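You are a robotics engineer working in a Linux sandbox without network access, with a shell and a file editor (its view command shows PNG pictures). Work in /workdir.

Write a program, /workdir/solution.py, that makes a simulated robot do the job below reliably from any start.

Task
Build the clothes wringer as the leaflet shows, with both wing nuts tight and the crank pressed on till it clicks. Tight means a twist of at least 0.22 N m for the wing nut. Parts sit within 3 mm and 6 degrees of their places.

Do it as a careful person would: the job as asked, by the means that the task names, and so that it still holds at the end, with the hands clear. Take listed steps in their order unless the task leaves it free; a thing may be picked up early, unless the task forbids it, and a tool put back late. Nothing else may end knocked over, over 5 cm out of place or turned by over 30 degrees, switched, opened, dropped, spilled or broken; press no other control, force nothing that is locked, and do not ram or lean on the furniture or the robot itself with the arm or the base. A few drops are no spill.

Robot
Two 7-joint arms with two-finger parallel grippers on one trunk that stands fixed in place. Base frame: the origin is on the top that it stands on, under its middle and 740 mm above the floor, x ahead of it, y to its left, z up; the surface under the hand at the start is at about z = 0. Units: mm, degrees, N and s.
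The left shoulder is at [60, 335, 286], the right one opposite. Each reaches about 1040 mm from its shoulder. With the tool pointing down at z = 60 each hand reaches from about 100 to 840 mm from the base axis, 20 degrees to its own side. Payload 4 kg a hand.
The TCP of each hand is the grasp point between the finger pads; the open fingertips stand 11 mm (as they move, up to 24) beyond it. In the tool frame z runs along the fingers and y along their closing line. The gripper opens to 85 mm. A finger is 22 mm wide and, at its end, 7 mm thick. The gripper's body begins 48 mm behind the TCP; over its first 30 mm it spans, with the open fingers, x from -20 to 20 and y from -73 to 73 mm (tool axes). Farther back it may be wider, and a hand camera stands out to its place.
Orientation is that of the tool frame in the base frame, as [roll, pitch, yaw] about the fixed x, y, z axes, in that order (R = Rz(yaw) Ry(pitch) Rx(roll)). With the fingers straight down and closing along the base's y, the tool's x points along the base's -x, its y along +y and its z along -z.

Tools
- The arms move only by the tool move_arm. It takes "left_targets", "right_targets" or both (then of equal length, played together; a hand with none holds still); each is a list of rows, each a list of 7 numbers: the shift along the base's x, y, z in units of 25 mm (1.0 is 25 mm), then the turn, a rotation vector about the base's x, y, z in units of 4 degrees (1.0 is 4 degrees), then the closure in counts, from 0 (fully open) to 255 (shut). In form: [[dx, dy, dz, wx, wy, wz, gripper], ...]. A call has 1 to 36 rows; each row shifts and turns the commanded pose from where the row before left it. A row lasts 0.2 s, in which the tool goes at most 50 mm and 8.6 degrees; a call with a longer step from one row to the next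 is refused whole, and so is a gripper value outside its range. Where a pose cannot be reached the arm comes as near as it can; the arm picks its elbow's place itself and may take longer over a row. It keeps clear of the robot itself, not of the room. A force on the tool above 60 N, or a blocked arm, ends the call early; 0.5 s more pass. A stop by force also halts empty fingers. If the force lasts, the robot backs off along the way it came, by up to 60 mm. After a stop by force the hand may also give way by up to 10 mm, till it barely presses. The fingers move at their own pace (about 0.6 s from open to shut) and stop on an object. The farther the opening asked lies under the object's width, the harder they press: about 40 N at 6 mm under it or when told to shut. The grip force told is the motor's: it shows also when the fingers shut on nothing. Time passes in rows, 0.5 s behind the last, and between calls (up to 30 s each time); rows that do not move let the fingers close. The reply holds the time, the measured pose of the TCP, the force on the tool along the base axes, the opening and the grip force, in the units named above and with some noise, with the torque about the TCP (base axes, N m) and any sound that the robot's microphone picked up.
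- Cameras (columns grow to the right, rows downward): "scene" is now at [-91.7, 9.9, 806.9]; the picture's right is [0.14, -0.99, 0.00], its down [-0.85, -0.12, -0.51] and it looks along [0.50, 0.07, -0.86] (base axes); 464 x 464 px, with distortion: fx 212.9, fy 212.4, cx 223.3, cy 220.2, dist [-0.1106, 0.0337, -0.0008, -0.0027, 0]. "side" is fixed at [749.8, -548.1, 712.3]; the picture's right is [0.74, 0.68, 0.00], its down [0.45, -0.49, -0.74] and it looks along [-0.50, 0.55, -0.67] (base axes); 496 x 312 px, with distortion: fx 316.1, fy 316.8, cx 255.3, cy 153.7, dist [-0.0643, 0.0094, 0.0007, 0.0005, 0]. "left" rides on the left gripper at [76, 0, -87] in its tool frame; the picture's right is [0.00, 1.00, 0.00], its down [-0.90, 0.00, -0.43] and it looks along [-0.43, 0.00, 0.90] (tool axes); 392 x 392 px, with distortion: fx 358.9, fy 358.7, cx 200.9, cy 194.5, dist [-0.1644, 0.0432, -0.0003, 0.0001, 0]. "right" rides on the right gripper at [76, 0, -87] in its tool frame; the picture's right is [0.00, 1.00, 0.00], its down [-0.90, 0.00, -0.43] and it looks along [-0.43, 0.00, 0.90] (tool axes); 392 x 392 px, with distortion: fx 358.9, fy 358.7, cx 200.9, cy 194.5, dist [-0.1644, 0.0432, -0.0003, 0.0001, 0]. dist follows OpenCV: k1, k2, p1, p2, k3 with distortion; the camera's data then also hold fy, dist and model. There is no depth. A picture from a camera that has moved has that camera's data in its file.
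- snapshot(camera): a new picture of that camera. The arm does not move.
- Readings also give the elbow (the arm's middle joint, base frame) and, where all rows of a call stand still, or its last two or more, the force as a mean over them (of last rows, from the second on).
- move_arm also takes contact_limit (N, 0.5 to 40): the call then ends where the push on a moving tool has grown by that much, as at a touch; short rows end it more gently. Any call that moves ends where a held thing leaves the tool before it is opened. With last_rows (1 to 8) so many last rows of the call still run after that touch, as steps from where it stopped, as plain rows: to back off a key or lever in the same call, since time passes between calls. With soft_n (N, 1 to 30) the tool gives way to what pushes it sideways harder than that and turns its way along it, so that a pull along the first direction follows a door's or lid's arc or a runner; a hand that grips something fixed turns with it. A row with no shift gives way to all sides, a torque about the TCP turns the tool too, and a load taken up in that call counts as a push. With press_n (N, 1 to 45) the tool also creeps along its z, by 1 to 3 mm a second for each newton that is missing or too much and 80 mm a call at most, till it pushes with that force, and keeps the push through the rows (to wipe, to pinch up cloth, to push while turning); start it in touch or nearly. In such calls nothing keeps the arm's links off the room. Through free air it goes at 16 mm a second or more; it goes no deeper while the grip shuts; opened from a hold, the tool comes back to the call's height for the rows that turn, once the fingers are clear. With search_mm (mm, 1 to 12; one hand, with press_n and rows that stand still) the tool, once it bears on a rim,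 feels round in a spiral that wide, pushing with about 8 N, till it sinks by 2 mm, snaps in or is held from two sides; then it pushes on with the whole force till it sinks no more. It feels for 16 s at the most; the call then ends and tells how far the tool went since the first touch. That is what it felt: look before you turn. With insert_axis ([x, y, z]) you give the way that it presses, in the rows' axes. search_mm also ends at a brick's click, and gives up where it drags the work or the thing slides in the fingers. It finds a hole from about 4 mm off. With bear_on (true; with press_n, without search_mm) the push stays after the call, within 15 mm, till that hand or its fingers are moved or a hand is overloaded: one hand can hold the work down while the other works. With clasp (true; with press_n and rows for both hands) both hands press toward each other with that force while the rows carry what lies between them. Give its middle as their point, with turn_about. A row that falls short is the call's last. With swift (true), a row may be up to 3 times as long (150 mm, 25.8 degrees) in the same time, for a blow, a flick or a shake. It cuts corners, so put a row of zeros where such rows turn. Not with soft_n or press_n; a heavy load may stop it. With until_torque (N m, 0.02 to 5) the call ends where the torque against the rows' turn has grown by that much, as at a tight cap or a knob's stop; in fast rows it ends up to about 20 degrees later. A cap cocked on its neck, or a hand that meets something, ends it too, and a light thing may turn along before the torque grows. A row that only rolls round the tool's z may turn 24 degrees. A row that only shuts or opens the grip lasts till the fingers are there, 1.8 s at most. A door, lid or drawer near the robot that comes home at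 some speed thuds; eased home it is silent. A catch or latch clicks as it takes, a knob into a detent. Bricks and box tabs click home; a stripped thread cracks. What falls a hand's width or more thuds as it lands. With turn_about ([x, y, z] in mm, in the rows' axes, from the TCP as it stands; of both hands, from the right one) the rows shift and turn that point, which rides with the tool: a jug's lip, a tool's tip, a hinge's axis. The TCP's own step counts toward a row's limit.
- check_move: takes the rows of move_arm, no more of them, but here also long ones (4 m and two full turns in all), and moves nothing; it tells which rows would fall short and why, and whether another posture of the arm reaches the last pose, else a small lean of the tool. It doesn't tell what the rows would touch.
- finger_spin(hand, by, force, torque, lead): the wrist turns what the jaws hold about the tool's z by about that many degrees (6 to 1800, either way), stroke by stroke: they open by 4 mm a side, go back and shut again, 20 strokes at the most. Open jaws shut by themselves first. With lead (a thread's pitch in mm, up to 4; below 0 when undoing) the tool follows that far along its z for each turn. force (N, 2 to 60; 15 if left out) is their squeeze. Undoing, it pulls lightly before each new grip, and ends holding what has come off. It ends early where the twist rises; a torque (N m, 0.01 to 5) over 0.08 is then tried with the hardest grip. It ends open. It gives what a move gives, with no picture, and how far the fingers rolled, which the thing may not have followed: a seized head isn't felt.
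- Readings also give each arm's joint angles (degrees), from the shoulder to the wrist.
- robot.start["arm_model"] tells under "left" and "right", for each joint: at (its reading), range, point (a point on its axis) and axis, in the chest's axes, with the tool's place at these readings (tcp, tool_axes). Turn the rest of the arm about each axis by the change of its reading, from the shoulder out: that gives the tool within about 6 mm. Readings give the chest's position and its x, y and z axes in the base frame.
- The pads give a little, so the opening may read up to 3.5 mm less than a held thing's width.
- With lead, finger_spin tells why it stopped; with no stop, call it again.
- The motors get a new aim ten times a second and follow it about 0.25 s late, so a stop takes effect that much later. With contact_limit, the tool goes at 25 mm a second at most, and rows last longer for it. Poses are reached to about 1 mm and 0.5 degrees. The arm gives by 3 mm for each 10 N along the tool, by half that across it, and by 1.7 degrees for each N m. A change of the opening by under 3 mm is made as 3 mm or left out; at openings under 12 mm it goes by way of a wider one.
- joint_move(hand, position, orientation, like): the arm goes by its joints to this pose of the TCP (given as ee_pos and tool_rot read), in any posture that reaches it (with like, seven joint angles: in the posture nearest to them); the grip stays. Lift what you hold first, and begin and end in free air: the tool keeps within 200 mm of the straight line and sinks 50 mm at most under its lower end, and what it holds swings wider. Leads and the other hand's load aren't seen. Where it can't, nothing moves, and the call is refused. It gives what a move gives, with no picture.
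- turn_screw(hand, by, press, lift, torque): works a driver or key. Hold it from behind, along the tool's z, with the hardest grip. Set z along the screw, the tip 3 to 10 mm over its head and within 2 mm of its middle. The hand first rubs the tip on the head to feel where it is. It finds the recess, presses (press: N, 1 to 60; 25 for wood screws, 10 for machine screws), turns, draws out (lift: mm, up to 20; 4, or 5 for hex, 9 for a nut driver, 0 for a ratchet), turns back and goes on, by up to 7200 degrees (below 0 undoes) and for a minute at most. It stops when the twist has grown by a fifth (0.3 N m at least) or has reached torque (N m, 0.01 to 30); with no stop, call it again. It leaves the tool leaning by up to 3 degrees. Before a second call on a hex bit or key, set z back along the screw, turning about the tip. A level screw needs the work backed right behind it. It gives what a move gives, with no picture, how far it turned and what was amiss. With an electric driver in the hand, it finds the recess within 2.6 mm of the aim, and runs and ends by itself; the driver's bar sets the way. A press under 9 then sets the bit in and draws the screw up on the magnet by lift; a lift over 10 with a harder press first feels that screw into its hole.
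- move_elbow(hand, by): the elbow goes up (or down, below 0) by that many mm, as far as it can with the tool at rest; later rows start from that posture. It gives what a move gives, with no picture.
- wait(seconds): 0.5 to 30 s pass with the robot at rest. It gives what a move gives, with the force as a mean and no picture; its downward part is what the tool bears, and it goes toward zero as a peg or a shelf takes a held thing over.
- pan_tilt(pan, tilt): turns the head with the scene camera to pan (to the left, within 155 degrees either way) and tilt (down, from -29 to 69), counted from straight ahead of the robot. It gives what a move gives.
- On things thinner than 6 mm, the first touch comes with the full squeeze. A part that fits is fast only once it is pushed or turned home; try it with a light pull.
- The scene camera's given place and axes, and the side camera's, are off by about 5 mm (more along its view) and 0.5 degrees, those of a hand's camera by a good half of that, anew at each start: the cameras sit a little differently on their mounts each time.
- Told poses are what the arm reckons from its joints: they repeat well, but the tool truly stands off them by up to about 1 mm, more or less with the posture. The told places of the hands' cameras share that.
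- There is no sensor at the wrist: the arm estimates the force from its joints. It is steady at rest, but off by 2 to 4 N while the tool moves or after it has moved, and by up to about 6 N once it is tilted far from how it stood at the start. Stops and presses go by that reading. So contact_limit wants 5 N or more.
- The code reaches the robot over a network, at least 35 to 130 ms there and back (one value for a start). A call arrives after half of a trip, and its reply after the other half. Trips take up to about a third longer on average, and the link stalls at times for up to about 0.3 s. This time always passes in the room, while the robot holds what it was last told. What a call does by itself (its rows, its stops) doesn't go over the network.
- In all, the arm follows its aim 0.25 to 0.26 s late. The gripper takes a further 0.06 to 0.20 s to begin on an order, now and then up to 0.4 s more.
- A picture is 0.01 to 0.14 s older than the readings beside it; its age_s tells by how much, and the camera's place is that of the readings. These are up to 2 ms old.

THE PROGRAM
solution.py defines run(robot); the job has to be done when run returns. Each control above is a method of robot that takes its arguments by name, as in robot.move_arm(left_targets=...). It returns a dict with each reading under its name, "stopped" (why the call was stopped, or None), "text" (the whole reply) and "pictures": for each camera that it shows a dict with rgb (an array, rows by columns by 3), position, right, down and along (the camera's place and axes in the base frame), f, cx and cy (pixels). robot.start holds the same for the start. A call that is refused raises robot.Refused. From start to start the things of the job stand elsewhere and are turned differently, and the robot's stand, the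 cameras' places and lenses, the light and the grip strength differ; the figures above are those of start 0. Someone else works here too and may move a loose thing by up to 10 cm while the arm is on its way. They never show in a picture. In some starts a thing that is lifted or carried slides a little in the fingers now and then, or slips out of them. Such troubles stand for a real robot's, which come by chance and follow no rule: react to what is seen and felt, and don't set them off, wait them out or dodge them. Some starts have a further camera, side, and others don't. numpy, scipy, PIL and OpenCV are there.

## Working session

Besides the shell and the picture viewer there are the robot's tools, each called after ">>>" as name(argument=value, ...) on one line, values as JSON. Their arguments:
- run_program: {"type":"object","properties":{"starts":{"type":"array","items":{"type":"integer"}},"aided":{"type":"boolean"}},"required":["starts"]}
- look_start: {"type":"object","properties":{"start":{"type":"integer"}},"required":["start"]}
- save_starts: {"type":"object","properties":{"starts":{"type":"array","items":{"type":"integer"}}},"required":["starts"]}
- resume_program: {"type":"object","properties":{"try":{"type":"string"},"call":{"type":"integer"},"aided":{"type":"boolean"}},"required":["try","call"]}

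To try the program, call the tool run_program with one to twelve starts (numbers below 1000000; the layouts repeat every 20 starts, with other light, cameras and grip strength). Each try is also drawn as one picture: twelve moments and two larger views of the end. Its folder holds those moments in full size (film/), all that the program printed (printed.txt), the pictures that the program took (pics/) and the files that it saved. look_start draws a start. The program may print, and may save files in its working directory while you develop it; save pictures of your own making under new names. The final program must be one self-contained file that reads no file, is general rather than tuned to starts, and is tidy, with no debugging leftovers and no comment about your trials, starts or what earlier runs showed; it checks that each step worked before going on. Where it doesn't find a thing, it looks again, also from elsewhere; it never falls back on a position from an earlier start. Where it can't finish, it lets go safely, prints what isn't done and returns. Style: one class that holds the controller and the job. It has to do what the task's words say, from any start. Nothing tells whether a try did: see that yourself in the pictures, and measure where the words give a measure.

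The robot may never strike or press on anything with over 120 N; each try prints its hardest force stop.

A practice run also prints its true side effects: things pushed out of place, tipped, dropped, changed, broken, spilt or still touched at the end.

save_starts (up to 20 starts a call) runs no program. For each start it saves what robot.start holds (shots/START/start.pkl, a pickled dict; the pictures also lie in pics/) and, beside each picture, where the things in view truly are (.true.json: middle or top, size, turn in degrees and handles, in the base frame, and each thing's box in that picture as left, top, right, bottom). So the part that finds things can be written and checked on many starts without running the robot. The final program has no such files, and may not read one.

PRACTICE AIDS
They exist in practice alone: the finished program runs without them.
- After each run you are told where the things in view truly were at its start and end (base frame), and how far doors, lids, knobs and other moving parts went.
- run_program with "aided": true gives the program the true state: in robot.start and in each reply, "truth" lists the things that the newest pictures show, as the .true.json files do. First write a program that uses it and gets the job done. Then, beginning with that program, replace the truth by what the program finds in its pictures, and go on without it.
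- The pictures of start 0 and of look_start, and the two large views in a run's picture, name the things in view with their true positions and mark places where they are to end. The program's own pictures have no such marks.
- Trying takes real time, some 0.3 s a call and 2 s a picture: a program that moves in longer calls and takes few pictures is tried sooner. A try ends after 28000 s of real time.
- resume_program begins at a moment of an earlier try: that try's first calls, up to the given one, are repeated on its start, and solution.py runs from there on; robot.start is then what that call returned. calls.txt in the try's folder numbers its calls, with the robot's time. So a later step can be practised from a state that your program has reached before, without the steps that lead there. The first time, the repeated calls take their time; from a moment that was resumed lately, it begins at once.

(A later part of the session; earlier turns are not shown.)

```bash
cd /workdir; cat src/4_ctl.py; cat src/exp1.py; cat src/exp3.py
```

```text
# ---------------------------------------------------------------- the controller and the job

class Wringer:
    def __init__(self, robot):
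        self.robot = robot
        self.state = robot.start
        self.aim = {hand: self.tool(hand) for hand in SIDE}
        self.closure = {hand: 0 for hand in SIDE}
        self.told = {hand: inv(self.tool(hand)) @ camera_of(robot.start["pictures"][hand]) for hand in SIDE}
        self.mount = dict(self.told)
        self.frame = None
        self.built = []
        self.loose = []
        self.fixtures = []

    def call(self, control, hand, **arguments):
        self.state = getattr(self.robot, control)(hand=hand, **arguments)
        self.aim[hand] = self.tool(hand)

    def tool(self, hand):
        pose = shift(*self.state[hand + "_ee_pos"])
        pose[:3, :3] = Rotation.from_euler("xyz", self.state[hand + "_tool_rot"], degrees=True).as_matrix()
        return pose

    def opening(self, hand):
        return self.state[hand + "_opening"]

    def follow(self, hand, poses, **options):
        """Runs the tool through the poses; False where something stopped it."""
        for begin in range(0, len(poses), 36):
            way = [self.aim[hand]] + poses[begin:begin + 36]
            rows = [[*((b - a)[:3, 3] / 25), *(six_of(b @ inv(a))[3:] / 4), self.closure[hand]]
                    for a, b in zip(way, way[1:])]
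            self.state = self.robot.move_arm(**{hand + "_targets": np.array(rows).tolist()}, **options)
            miss = six_of(inv(way[-1]) @ self.tool(hand))
            tracking = not self.state["stopped"] and norm(miss) < 2
            self.aim[hand] = way[-1] @ nudge(miss * (0.3 if tracking else 1))
            if self.state["stopped"]:
                return False
        return True

    def route(self, hand, start, goal, step):
        """Poses on the straight way, turning the way round that the last joint allows."""
        guess = easy_yaw(hand, start) - SIDE[hand] * self.state[hand + "_joint angles"][6]
        first = guess + wrap(yaw_of(start) - guess)
        last = easy_yaw(hand, goal) + wrap(yaw_of(goal) - easy_yaw(hand, goal))
        if norm(six_of(inv(start) @ goal)[3:]) < 15 and norm((goal - start)[:2, 3]) < 30:
            last = first + wrap(last - first)
        a, b = np.r_[start[:3, 3], first, lean_of(start)], np.r_[goal[:3, 3], last, lean_of(goal)]
        count = int(np.ceil(max(norm((b - a)[:3]) / step, (abs(last - first) + norm((b - a)[4:])) / 8, 1)))
        return [tool_at(v[:3], v[3], v[4:]) for v in np.linspace(a, b, count + 1)[1:]]

    def move(self, hand, goal, step=35.0, **options):
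        return self.follow(hand, self.route(hand, self.aim[hand], goal, step) + [goal], **options)

    def rise(self, hand, z, step=25.0):
        here = self.aim[hand]
        return here[2, 3] > z - 2 or self.move(hand, shift(z=z - here[2, 3]) @ here, step)

    def travel(self, hand, goal):
        """Up, across above everything, and down to the goal."""
        level = max(goal[2, 3], 290)
        done = self.rise(hand, level) and self.move(hand, shift(z=level - goal[2, 3]) @ goal)
        self.call("move_elbow", hand, by=300)
        return done and self.move(hand, goal, 25)

    def grip(self, hand, opening):
        self.closure[hand] = int(np.clip(round(255 * (1 - opening / 85)), 0, 255))
        return self.follow(hand, [self.aim[hand]] * 3)

    def park(self, hand):
        self.travel(hand, tool_at([330, 470 * SIDE[hand], 340], 90 * SIDE[hand]))

    def look(self, hand):
        picture = self.robot.snapshot(camera=hand)["pictures"][hand]
        tool = camera_of(picture) @ inv(self.told[hand])
        return make_view(picture, tool, self.mount[hand], [(finger_shape(round(self.opening(hand))), tool)])

    def calibrate(self, hand):
        """Finds the camera's true place on the hand, and the frame's pose, from three sides."""
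        views = []
        for yaw in 90 * SIDE[hand] * np.array([1, 2, 3]):
            self.travel(hand, tool_at(np.r_[self.frame[:2, 3] - 45 * turn(Z, yaw)[:2, 0], 300], yaw))
            views.append(self.look(hand))
        pads = make_shape(pad_solids(85.2))
        bare = [SimpleNamespace(**{**vars(view), "blockers": []}) for view in views]

        def scene(n):
            mount, frame = self.told[hand] @ nudge(n[3:]), about(self.frame, [n[0], n[1], 0, 0, 0, n[2]])
            return ([(view, view.tool @ mount, FRAME, frame, ()) for view in views]
                    + [(view, view.tool @ mount, pads, view.tool, ()) for view in bare])

        found = fit(scene, [6, 6, 3, 2, 2.5, 3.5, 0.2, 0.2, 0.2], reaches=(20, 16, 12, 8, 6, 4, 3, 2, 2))
        self.mount[hand] = self.told[hand] @ nudge(found[3:])
        self.frame = about(self.frame, [found[0], found[1], 0, 0, 0, found[2]])
        log('calibrate', hand, found, [agreement(v, s, p) for v, _, s, p, _ in scene(found)])  #DEV

    def assembly(self):
        return [(FRAME, self.frame)] + [(SHAPES[name], self.frame @ place) for name, place in self.built]

    def refine(self, view, shape, pose, slack, others=(), reaches=(12, 8, 6, 4, 3, 2, 2)):
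        found = fit(lambda n: [(view, view.camera, shape, about(pose, n), others)], slack, reaches=reaches)
        pose = about(pose, found)
        log('refine', found, agreement(view, shape, pose, others))  #DEV
        return pose

    def refine_frame(self, view, others=()):
        self.frame = self.refine(view, FRAME, self.frame, [2, 2, 0.7, 0.1, 0.1, 0.5], [*self.assembly()[1:], *others], (6, 4, 3, 2, 2))

    def in_hand(self, view, shape, held):
        """The part's pose in the tool's frame: it can slide and turn between the pads."""
        centre = shift(z=12)
        found = fit(lambda n: [(view, view.camera, shape, view.tool @ centre @ nudge(n) @ inv(centre) @ held, ())],
                    [3, 0.4, 2, 0.5, 3, 0.7], reaches=(14, 10, 8, 6, 4, 3, 2, 2))
        held = centre @ nudge(found) @ inv(centre) @ held
        log('in hand', found, agreement(view, shape, view.tool @ held))  #DEV
        return held

    def clearance(self, tool, opening, skip=None):
        """Room between the hand and the things around it."""
        hand = hand_shape(round(opening))
        things = self.assembly() + self.fixtures + [(SHAPES[p.name], p.pose) for p in self.loose if p is not skip]
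        return min(gap(hand, tool, *thing) for thing in things)

    def plan(self, part, holds, places, turns):
        options = []
        for hand, hold in product(SIDE, holds):
            takes = [(strain(hand, part.pose @ t @ hold.tool), t) for t in turns]
            puts = [(strain(hand, self.frame @ p @ hold.tool), p) for p in places]
            for (a, t), (b, p) in product(takes, puts):
                if a + b < 3:
                    options.append((a + b + abs(hold.lean) / 100, hand, hold, t, p))
        best = None
        for cost, hand, hold, t, p in sorted(options, key=lambda o: o[0]):
            if best and cost > best[0]: break
            take = self.clearance(part.pose @ t @ hold.tool, hold.width + 12, part)
            for drop in (range(0, 90, 4) if part.name == 'bearing block' else [0]):
                put = self.clearance(shift(z=drop) @ self.frame @ p @ hold.tool, hold.width + 2)
                if put > 2.5: break
            cost += drop / 60 + np.exp(-take / 2) * 3 + np.exp(-put / 2) * 3
            if not best or cost < best[0]: best = (cost, hand, hold, t, p, drop, take, put)
        log('plan', part.name, best[0], best[1], best[2].tip, best[2].lean, 'yaws', yaw_of(part.pose @ best[3] @ best[2].tool), yaw_of(self.frame @ best[4] @ best[2].tool), best[5:])
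        return best[1:6]

    def pick(self, hand, name, pose, hold):
        shape = SHAPES[name]
        self.grip(hand, 85)
        self.travel(hand, shift(z=70) @ pose @ hold.tool)
        view = self.look(hand)
        pose = self.refine(view, shape, pose, [4, 4, 1, 0.5, 0.5, 5])
        overlay(view, [(shape, pose)], f'o{self.robot.n:03d}_pick')
        goal = pose @ hold.tool
        self.grip(hand, hold.width + 12)
        self.move(hand, shift(z=35) @ goal)
        self.move(hand, goal, 4, contact_limit=8)
        held = inv(self.tool(hand)) @ pose
        self.grip(hand, hold.width - (3 if name == 'drip pan' else 8))
        self.rise(hand, 100, 10)
        view = self.look(hand)
        held = self.in_hand(view, shape, held)
        overlay(view, [(shape, view.tool @ held)], f'o{self.robot.n:03d}_held')
        return held

    def put(self, hand, name, held, hold, place, hover, depth):
        shape = SHAPES[name]
        goal = lambda z: shift(z=z) @ self.frame @ place @ inv(held)
        self.travel(hand, goal(hover))
        view = self.look(hand)
        held = self.in_hand(view, shape, held)
        self.refine_frame(view, [(shape, view.tool @ held)])
        overlay(view, [(shape, view.tool @ held)] + self.assembly(), f'o{self.robot.n:03d}_hover')
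        self.move(hand, goal(hover - 1)); self.move(hand, goal(hover - 2))
        self.move(hand, goal(depth + 12), 3, contact_limit=8) and self.move(hand, goal(depth), 1, contact_limit=6)
        log('rest at', six_of(inv(self.frame @ place) @ self.tool(hand) @ held))
        view = self.look(hand)
        overlay(view, [(shape, view.tool @ self.in_hand(view, shape, held))] + self.assembly(), f'o{self.robot.n:03d}_down')
        self.grip(hand, hold.width + 10)
        self.rise(hand, 240, 15)
        self.grip(hand, 85)
        view = self.look(hand)
        pose = self.refine(view, shape, self.frame @ place, [2, 2, 3, 2, 2, 2], self.assembly())
        overlay(view, [(shape, pose)] + self.assembly(), f'o{self.robot.n:03d}_done')
        log('seen at', six_of(inv(self.frame @ place) @ pose))
        for t in self.robot.truth:
            if t['name'] == name: log('TRUE', t, apply(inv(self.frame), t['centre']))
        self.built.append((name, place))

    def job(self, name, holds, place, hover, depth):
        part = next(p for p in self.loose if p.name == name)
        turns = [np.eye(4)] if name == 'crank roller' else [np.eye(4), HALF_TURN]
        hand, hold, t, p, drop = self.plan(part, holds, [place @ t for t in turns], turns)
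        other = 'left' if hand == 'right' else 'right'
        if abs(self.aim[other][1, 3]) < 450: self.park(other)
        held = self.pick(hand, name, part.pose @ t, hold)
        self.loose = [q for q in self.loose if q is not part]
        self.put(hand, name, held, hold, p, hover, depth + drop)
        keep(self, name)

def run(robot):
    robot = Spy(robot)
    w = Wringer(robot)
    for t in robot.start['truth']:
        if t['name'] in SHAPES: w.loose.append(SimpleNamespace(name=t['name'], pose=true_pose(t)))
        if t['name'] == 'wringer frame': w.frame = true_pose(t)
        if t['name'] == 'wringer leaflet': w.fixtures.append((make_shape([slab(1, (-210, 210), [(-96, 0), (96, 0), (40, 265)])], 10), shift(*t['centre'][:2])))
    for h in SIDE: w.park(h)
    w.calibrate('right'); w.park('right'); w.calibrate('left'); keep(w, 'cal')
    leans = (0, 10, 20, -10, -20)
    w.job('drip pan', [grasp((x, 0, 8), 57.5, yaw, l) for x in range(-32, 33, 4) for yaw in (0, 180) for l in leans], shift(z=12), 30, -3)
    for s, d in ((1, 0), (-1, -25)):
        w.job('bearing block', [grasp((0, y, 0), 26, 90, l) for y in (-6, 0, 6) for l in leans + (25, -25)], shift(95 * s, 0, 55), 125, d)
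    rolls = [grasp((x, 0, -9), 40, yaw, l) for x in range(-32, 33, 4) for yaw in (0, 180) for l in leans]
    w.job('crank roller', rolls, shift(0, 0, 71), 110, -8)
    w.job('top roller', rolls, shift(0, 0, 111), 70, -8)

    def plan(self, part, holds, places, turns):
        options = []
        for hand, hold in product(SIDE, holds):
            takes = [(strain(hand, part.pose @ t @ hold.tool), t) for t in turns]
            puts = [(strain(hand, self.frame @ p @ hold.tool), p) for p in places]
            for (a, t), (b, p) in product(takes, puts):
                if a + b < 3:
                    options.append((a + b + abs(hold.lean) / 100, hand, hold, t, p))
        best = None
        for cost, hand, hold, t, p in sorted(options, key=lambda o: o[0]):
            if best and cost > best[0]: break
            take = self.clearance(part.pose @ t @ hold.tool, hold.width + 12, part)
            for drop in (range(0, 90, 4) if part.name == 'bearing block' else [0]):
                put = self.clearance(shift(z=drop) @ self.frame @ p @ hold.tool, hold.width + 2)
                if put > 2.5: break
            cost += drop / 60 + np.exp(-take / 2) * 3 + np.exp(-put / 2) * 3
            if not best or cost < best[0]: best = (cost, hand, hold, t, p, drop, take, put)
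        log('plan', part.name, best[0], best[1], best[2].tip, best[2].lean, 'yaws', yaw_of(part.pose @ best[3] @ best[2].tool), yaw_of(self.frame @ best[4] @ best[2].tool), best[5:])
        return best[1:6]

    def pick(self, hand, name, pose, hold):
        shape = SHAPES[name]
        self.grip(hand, 85)
        self.travel(hand, shift(z=70) @ pose @ hold.tool)
        view = self.look(hand)
        pose = self.refine(view, shape, pose, [4, 4, 1, 0.5, 0.5, 5])
        overlay(view, [(shape, pose)], f'o{self.robot.n:03d}_pick')
        goal = pose @ hold.tool
        self.grip(hand, hold.width + 12)
        self.move(hand, shift(z=35) @ goal)
        self.move(hand, goal, 4, contact_limit=8)
        held = inv(self.tool(hand)) @ pose
        self.grip(hand, hold.width - (3 if name == 'drip pan' else 8))
        self.rise(hand, 100, 10)
        view = self.look(hand)
        held = self.in_hand(view, shape, held)
        overlay(view, [(shape, view.tool @ held)], f'o{self.robot.n:03d}_held')
        return held

    def put(self, hand, name, held, hold, place, hover, depth):
        shape = SHAPES[name]
        goal = lambda z: shift(z=z) @ self.frame @ place @ inv(held)
        self.travel(hand, goal(hover))
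        view = self.look(hand)
        held = self.in_hand(view, shape, held)
        self.refine_frame(view, [(shape, view.tool @ held)])
        overlay(view, [(shape, view.tool @ held)] + self.assembly(), f'o{self.robot.n:03d}_hover')
        self.move(hand, goal(hover - 1)); self.move(hand, goal(hover - 2))
        self.move(hand, goal(depth + 12), 3, contact_limit=8) and self.move(hand, goal(depth), 1, contact_limit=6)
        log('rest at', six_of(inv(self.frame @ place) @ self.tool(hand) @ held))
        view = self.look(hand)
        overlay(view, [(shape, view.tool @ self.in_hand(view, shape, held))] + self.assembly(), f'o{self.robot.n:03d}_down')
        self.grip(hand, hold.width + 10)
        self.rise(hand, 240, 15)
        self.grip(hand, 85)
        view = self.look(hand)
        pose = self.refine(view, shape, self.frame @ place, [2, 2, 3, 2, 2, 2], self.assembly())
        overlay(view, [(shape, pose)] + self.assembly(), f'o{self.robot.n:03d}_done')
        log('seen at', six_of(inv(self.frame @ place) @ pose))
        for t in self.robot.truth:
            if t['name'] == name: log('TRUE', t, apply(inv(self.frame), t['centre']))
        self.built.append((name, place))

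    def job(self, name, holds, place, hover, depth):
        part = next(p for p in self.loose if p.name == name)
        turns = [np.eye(4)] if name == 'crank roller' else [np.eye(4), HALF_TURN]
        hand, hold, t, p, drop = self.plan(part, holds, [place @ t for t in turns], turns)
        other = 'left' if hand == 'right' else 'right'
        if abs(self.aim[other][1, 3]) < 450: self.park(other)
        held = self.pick(hand, name, part.pose @ t, hold)
        self.loose = [q for q in self.loose if q is not part]
        self.put(hand, name, held, hold, p, hover, depth + drop)
        keep(self, name)

def run(robot):
    robot = Spy(robot)
    w = Wringer.__new__(Wringer); w.robot = robot; w.state = robot.r.move_arm(left_targets=[[0]*7])
    restore(w, '/workdir/runs/017_start3/state_374.pkl'); robot.n += 1
    for h in SIDE: w.aim[h]=w.tool(h)
    w.grip('right',60); w.park('right')
    name='wringer crank'; shape=SHAPES[name]; hand='left'
    part=[p for p in w.loose if p.name==name][0]
    L=turn(X,-90*np.sign(part.pose[2,1]))
    hold=grasp((-4,0,-9),24,180,-25); hold.tool=L@hold.tool
    w.travel(hand,shift(z=90)@part.pose@hold.tool)
    view=w.look(hand); pose=w.refine(view,shape,part.pose,[3,3,2,5,3,3]); overlay(view,[(shape,pose)],'a')
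    w.move(hand,shift(z=35)@pose@hold.tool)
    view=w.look(hand); pose=w.refine(view,shape,pose,[3,3,1,5,3,3]); overlay(view,[(shape,pose)],'b'); log(pose)
    w.grip(hand,36); w.move(hand,pose@hold.tool,3,contact_limit=8)
    held=inv(w.tool(hand))@pose
    w.grip(hand,16); w.rise(hand,100,10)
    def inh(view,held):
        c=shift(z=12); f=fit(lambda n:[(view,view.camera,shape,view.tool@c@nudge(n)@inv(c)@held,())],[2,.5,2,2,3,2]); log('in hand',f); return c@nudge(f)@inv(c)@held
    view=w.look(hand); held=inh(view,held); overlay(view,[(shape,view.tool@held)],'c')
    place=shift(126.6,0,72)@inv(L)
    goal=lambda x,z=0: w.frame@shift(x,0,z)@place@inv(held)
    w.travel(hand,goal(35,25))
    view=w.look(hand); held=inh(view,held)
    roller=w.frame@shift(0,0,72)
    r=w.refine(view,SHAPES['crank roller'],roller,[1.5,1.5,1.5,.2,.2,.2],[w.assembly()[0],(shape,view.tool@held)])
    overlay(view,[(shape,view.tool@held),(SHAPES['crank roller'],r),w.assembly()[0]],'d')
    goal=lambda x,z=0: r@shift(126.6+x,0,z)@inv(L)@inv(held)
    w.move(hand,goal(27),10); w.move(hand,goal(25),10); keep(w,'before')
    view=w.look(hand); overlay(view,[(shape,view.tool@held),(SHAPES['crank roller'],r),w.assembly()[0]],'e')
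    for x in range(23,-14,-2):
        here=w.aim[hand]; w.move(hand,goal(x),1); w.aim[hand]=goal(x)
        log(x,six_of(inv(r)@w.tool(hand)@held@L)-[126.6,0,0,0,0,0],r[:3,:3].T@w.state['left_contact_force'])
    view=w.look(hand); overlay(view,[(shape,view.tool@held),(SHAPES['crank roller'],r),w.assembly()[0]],'f')
```

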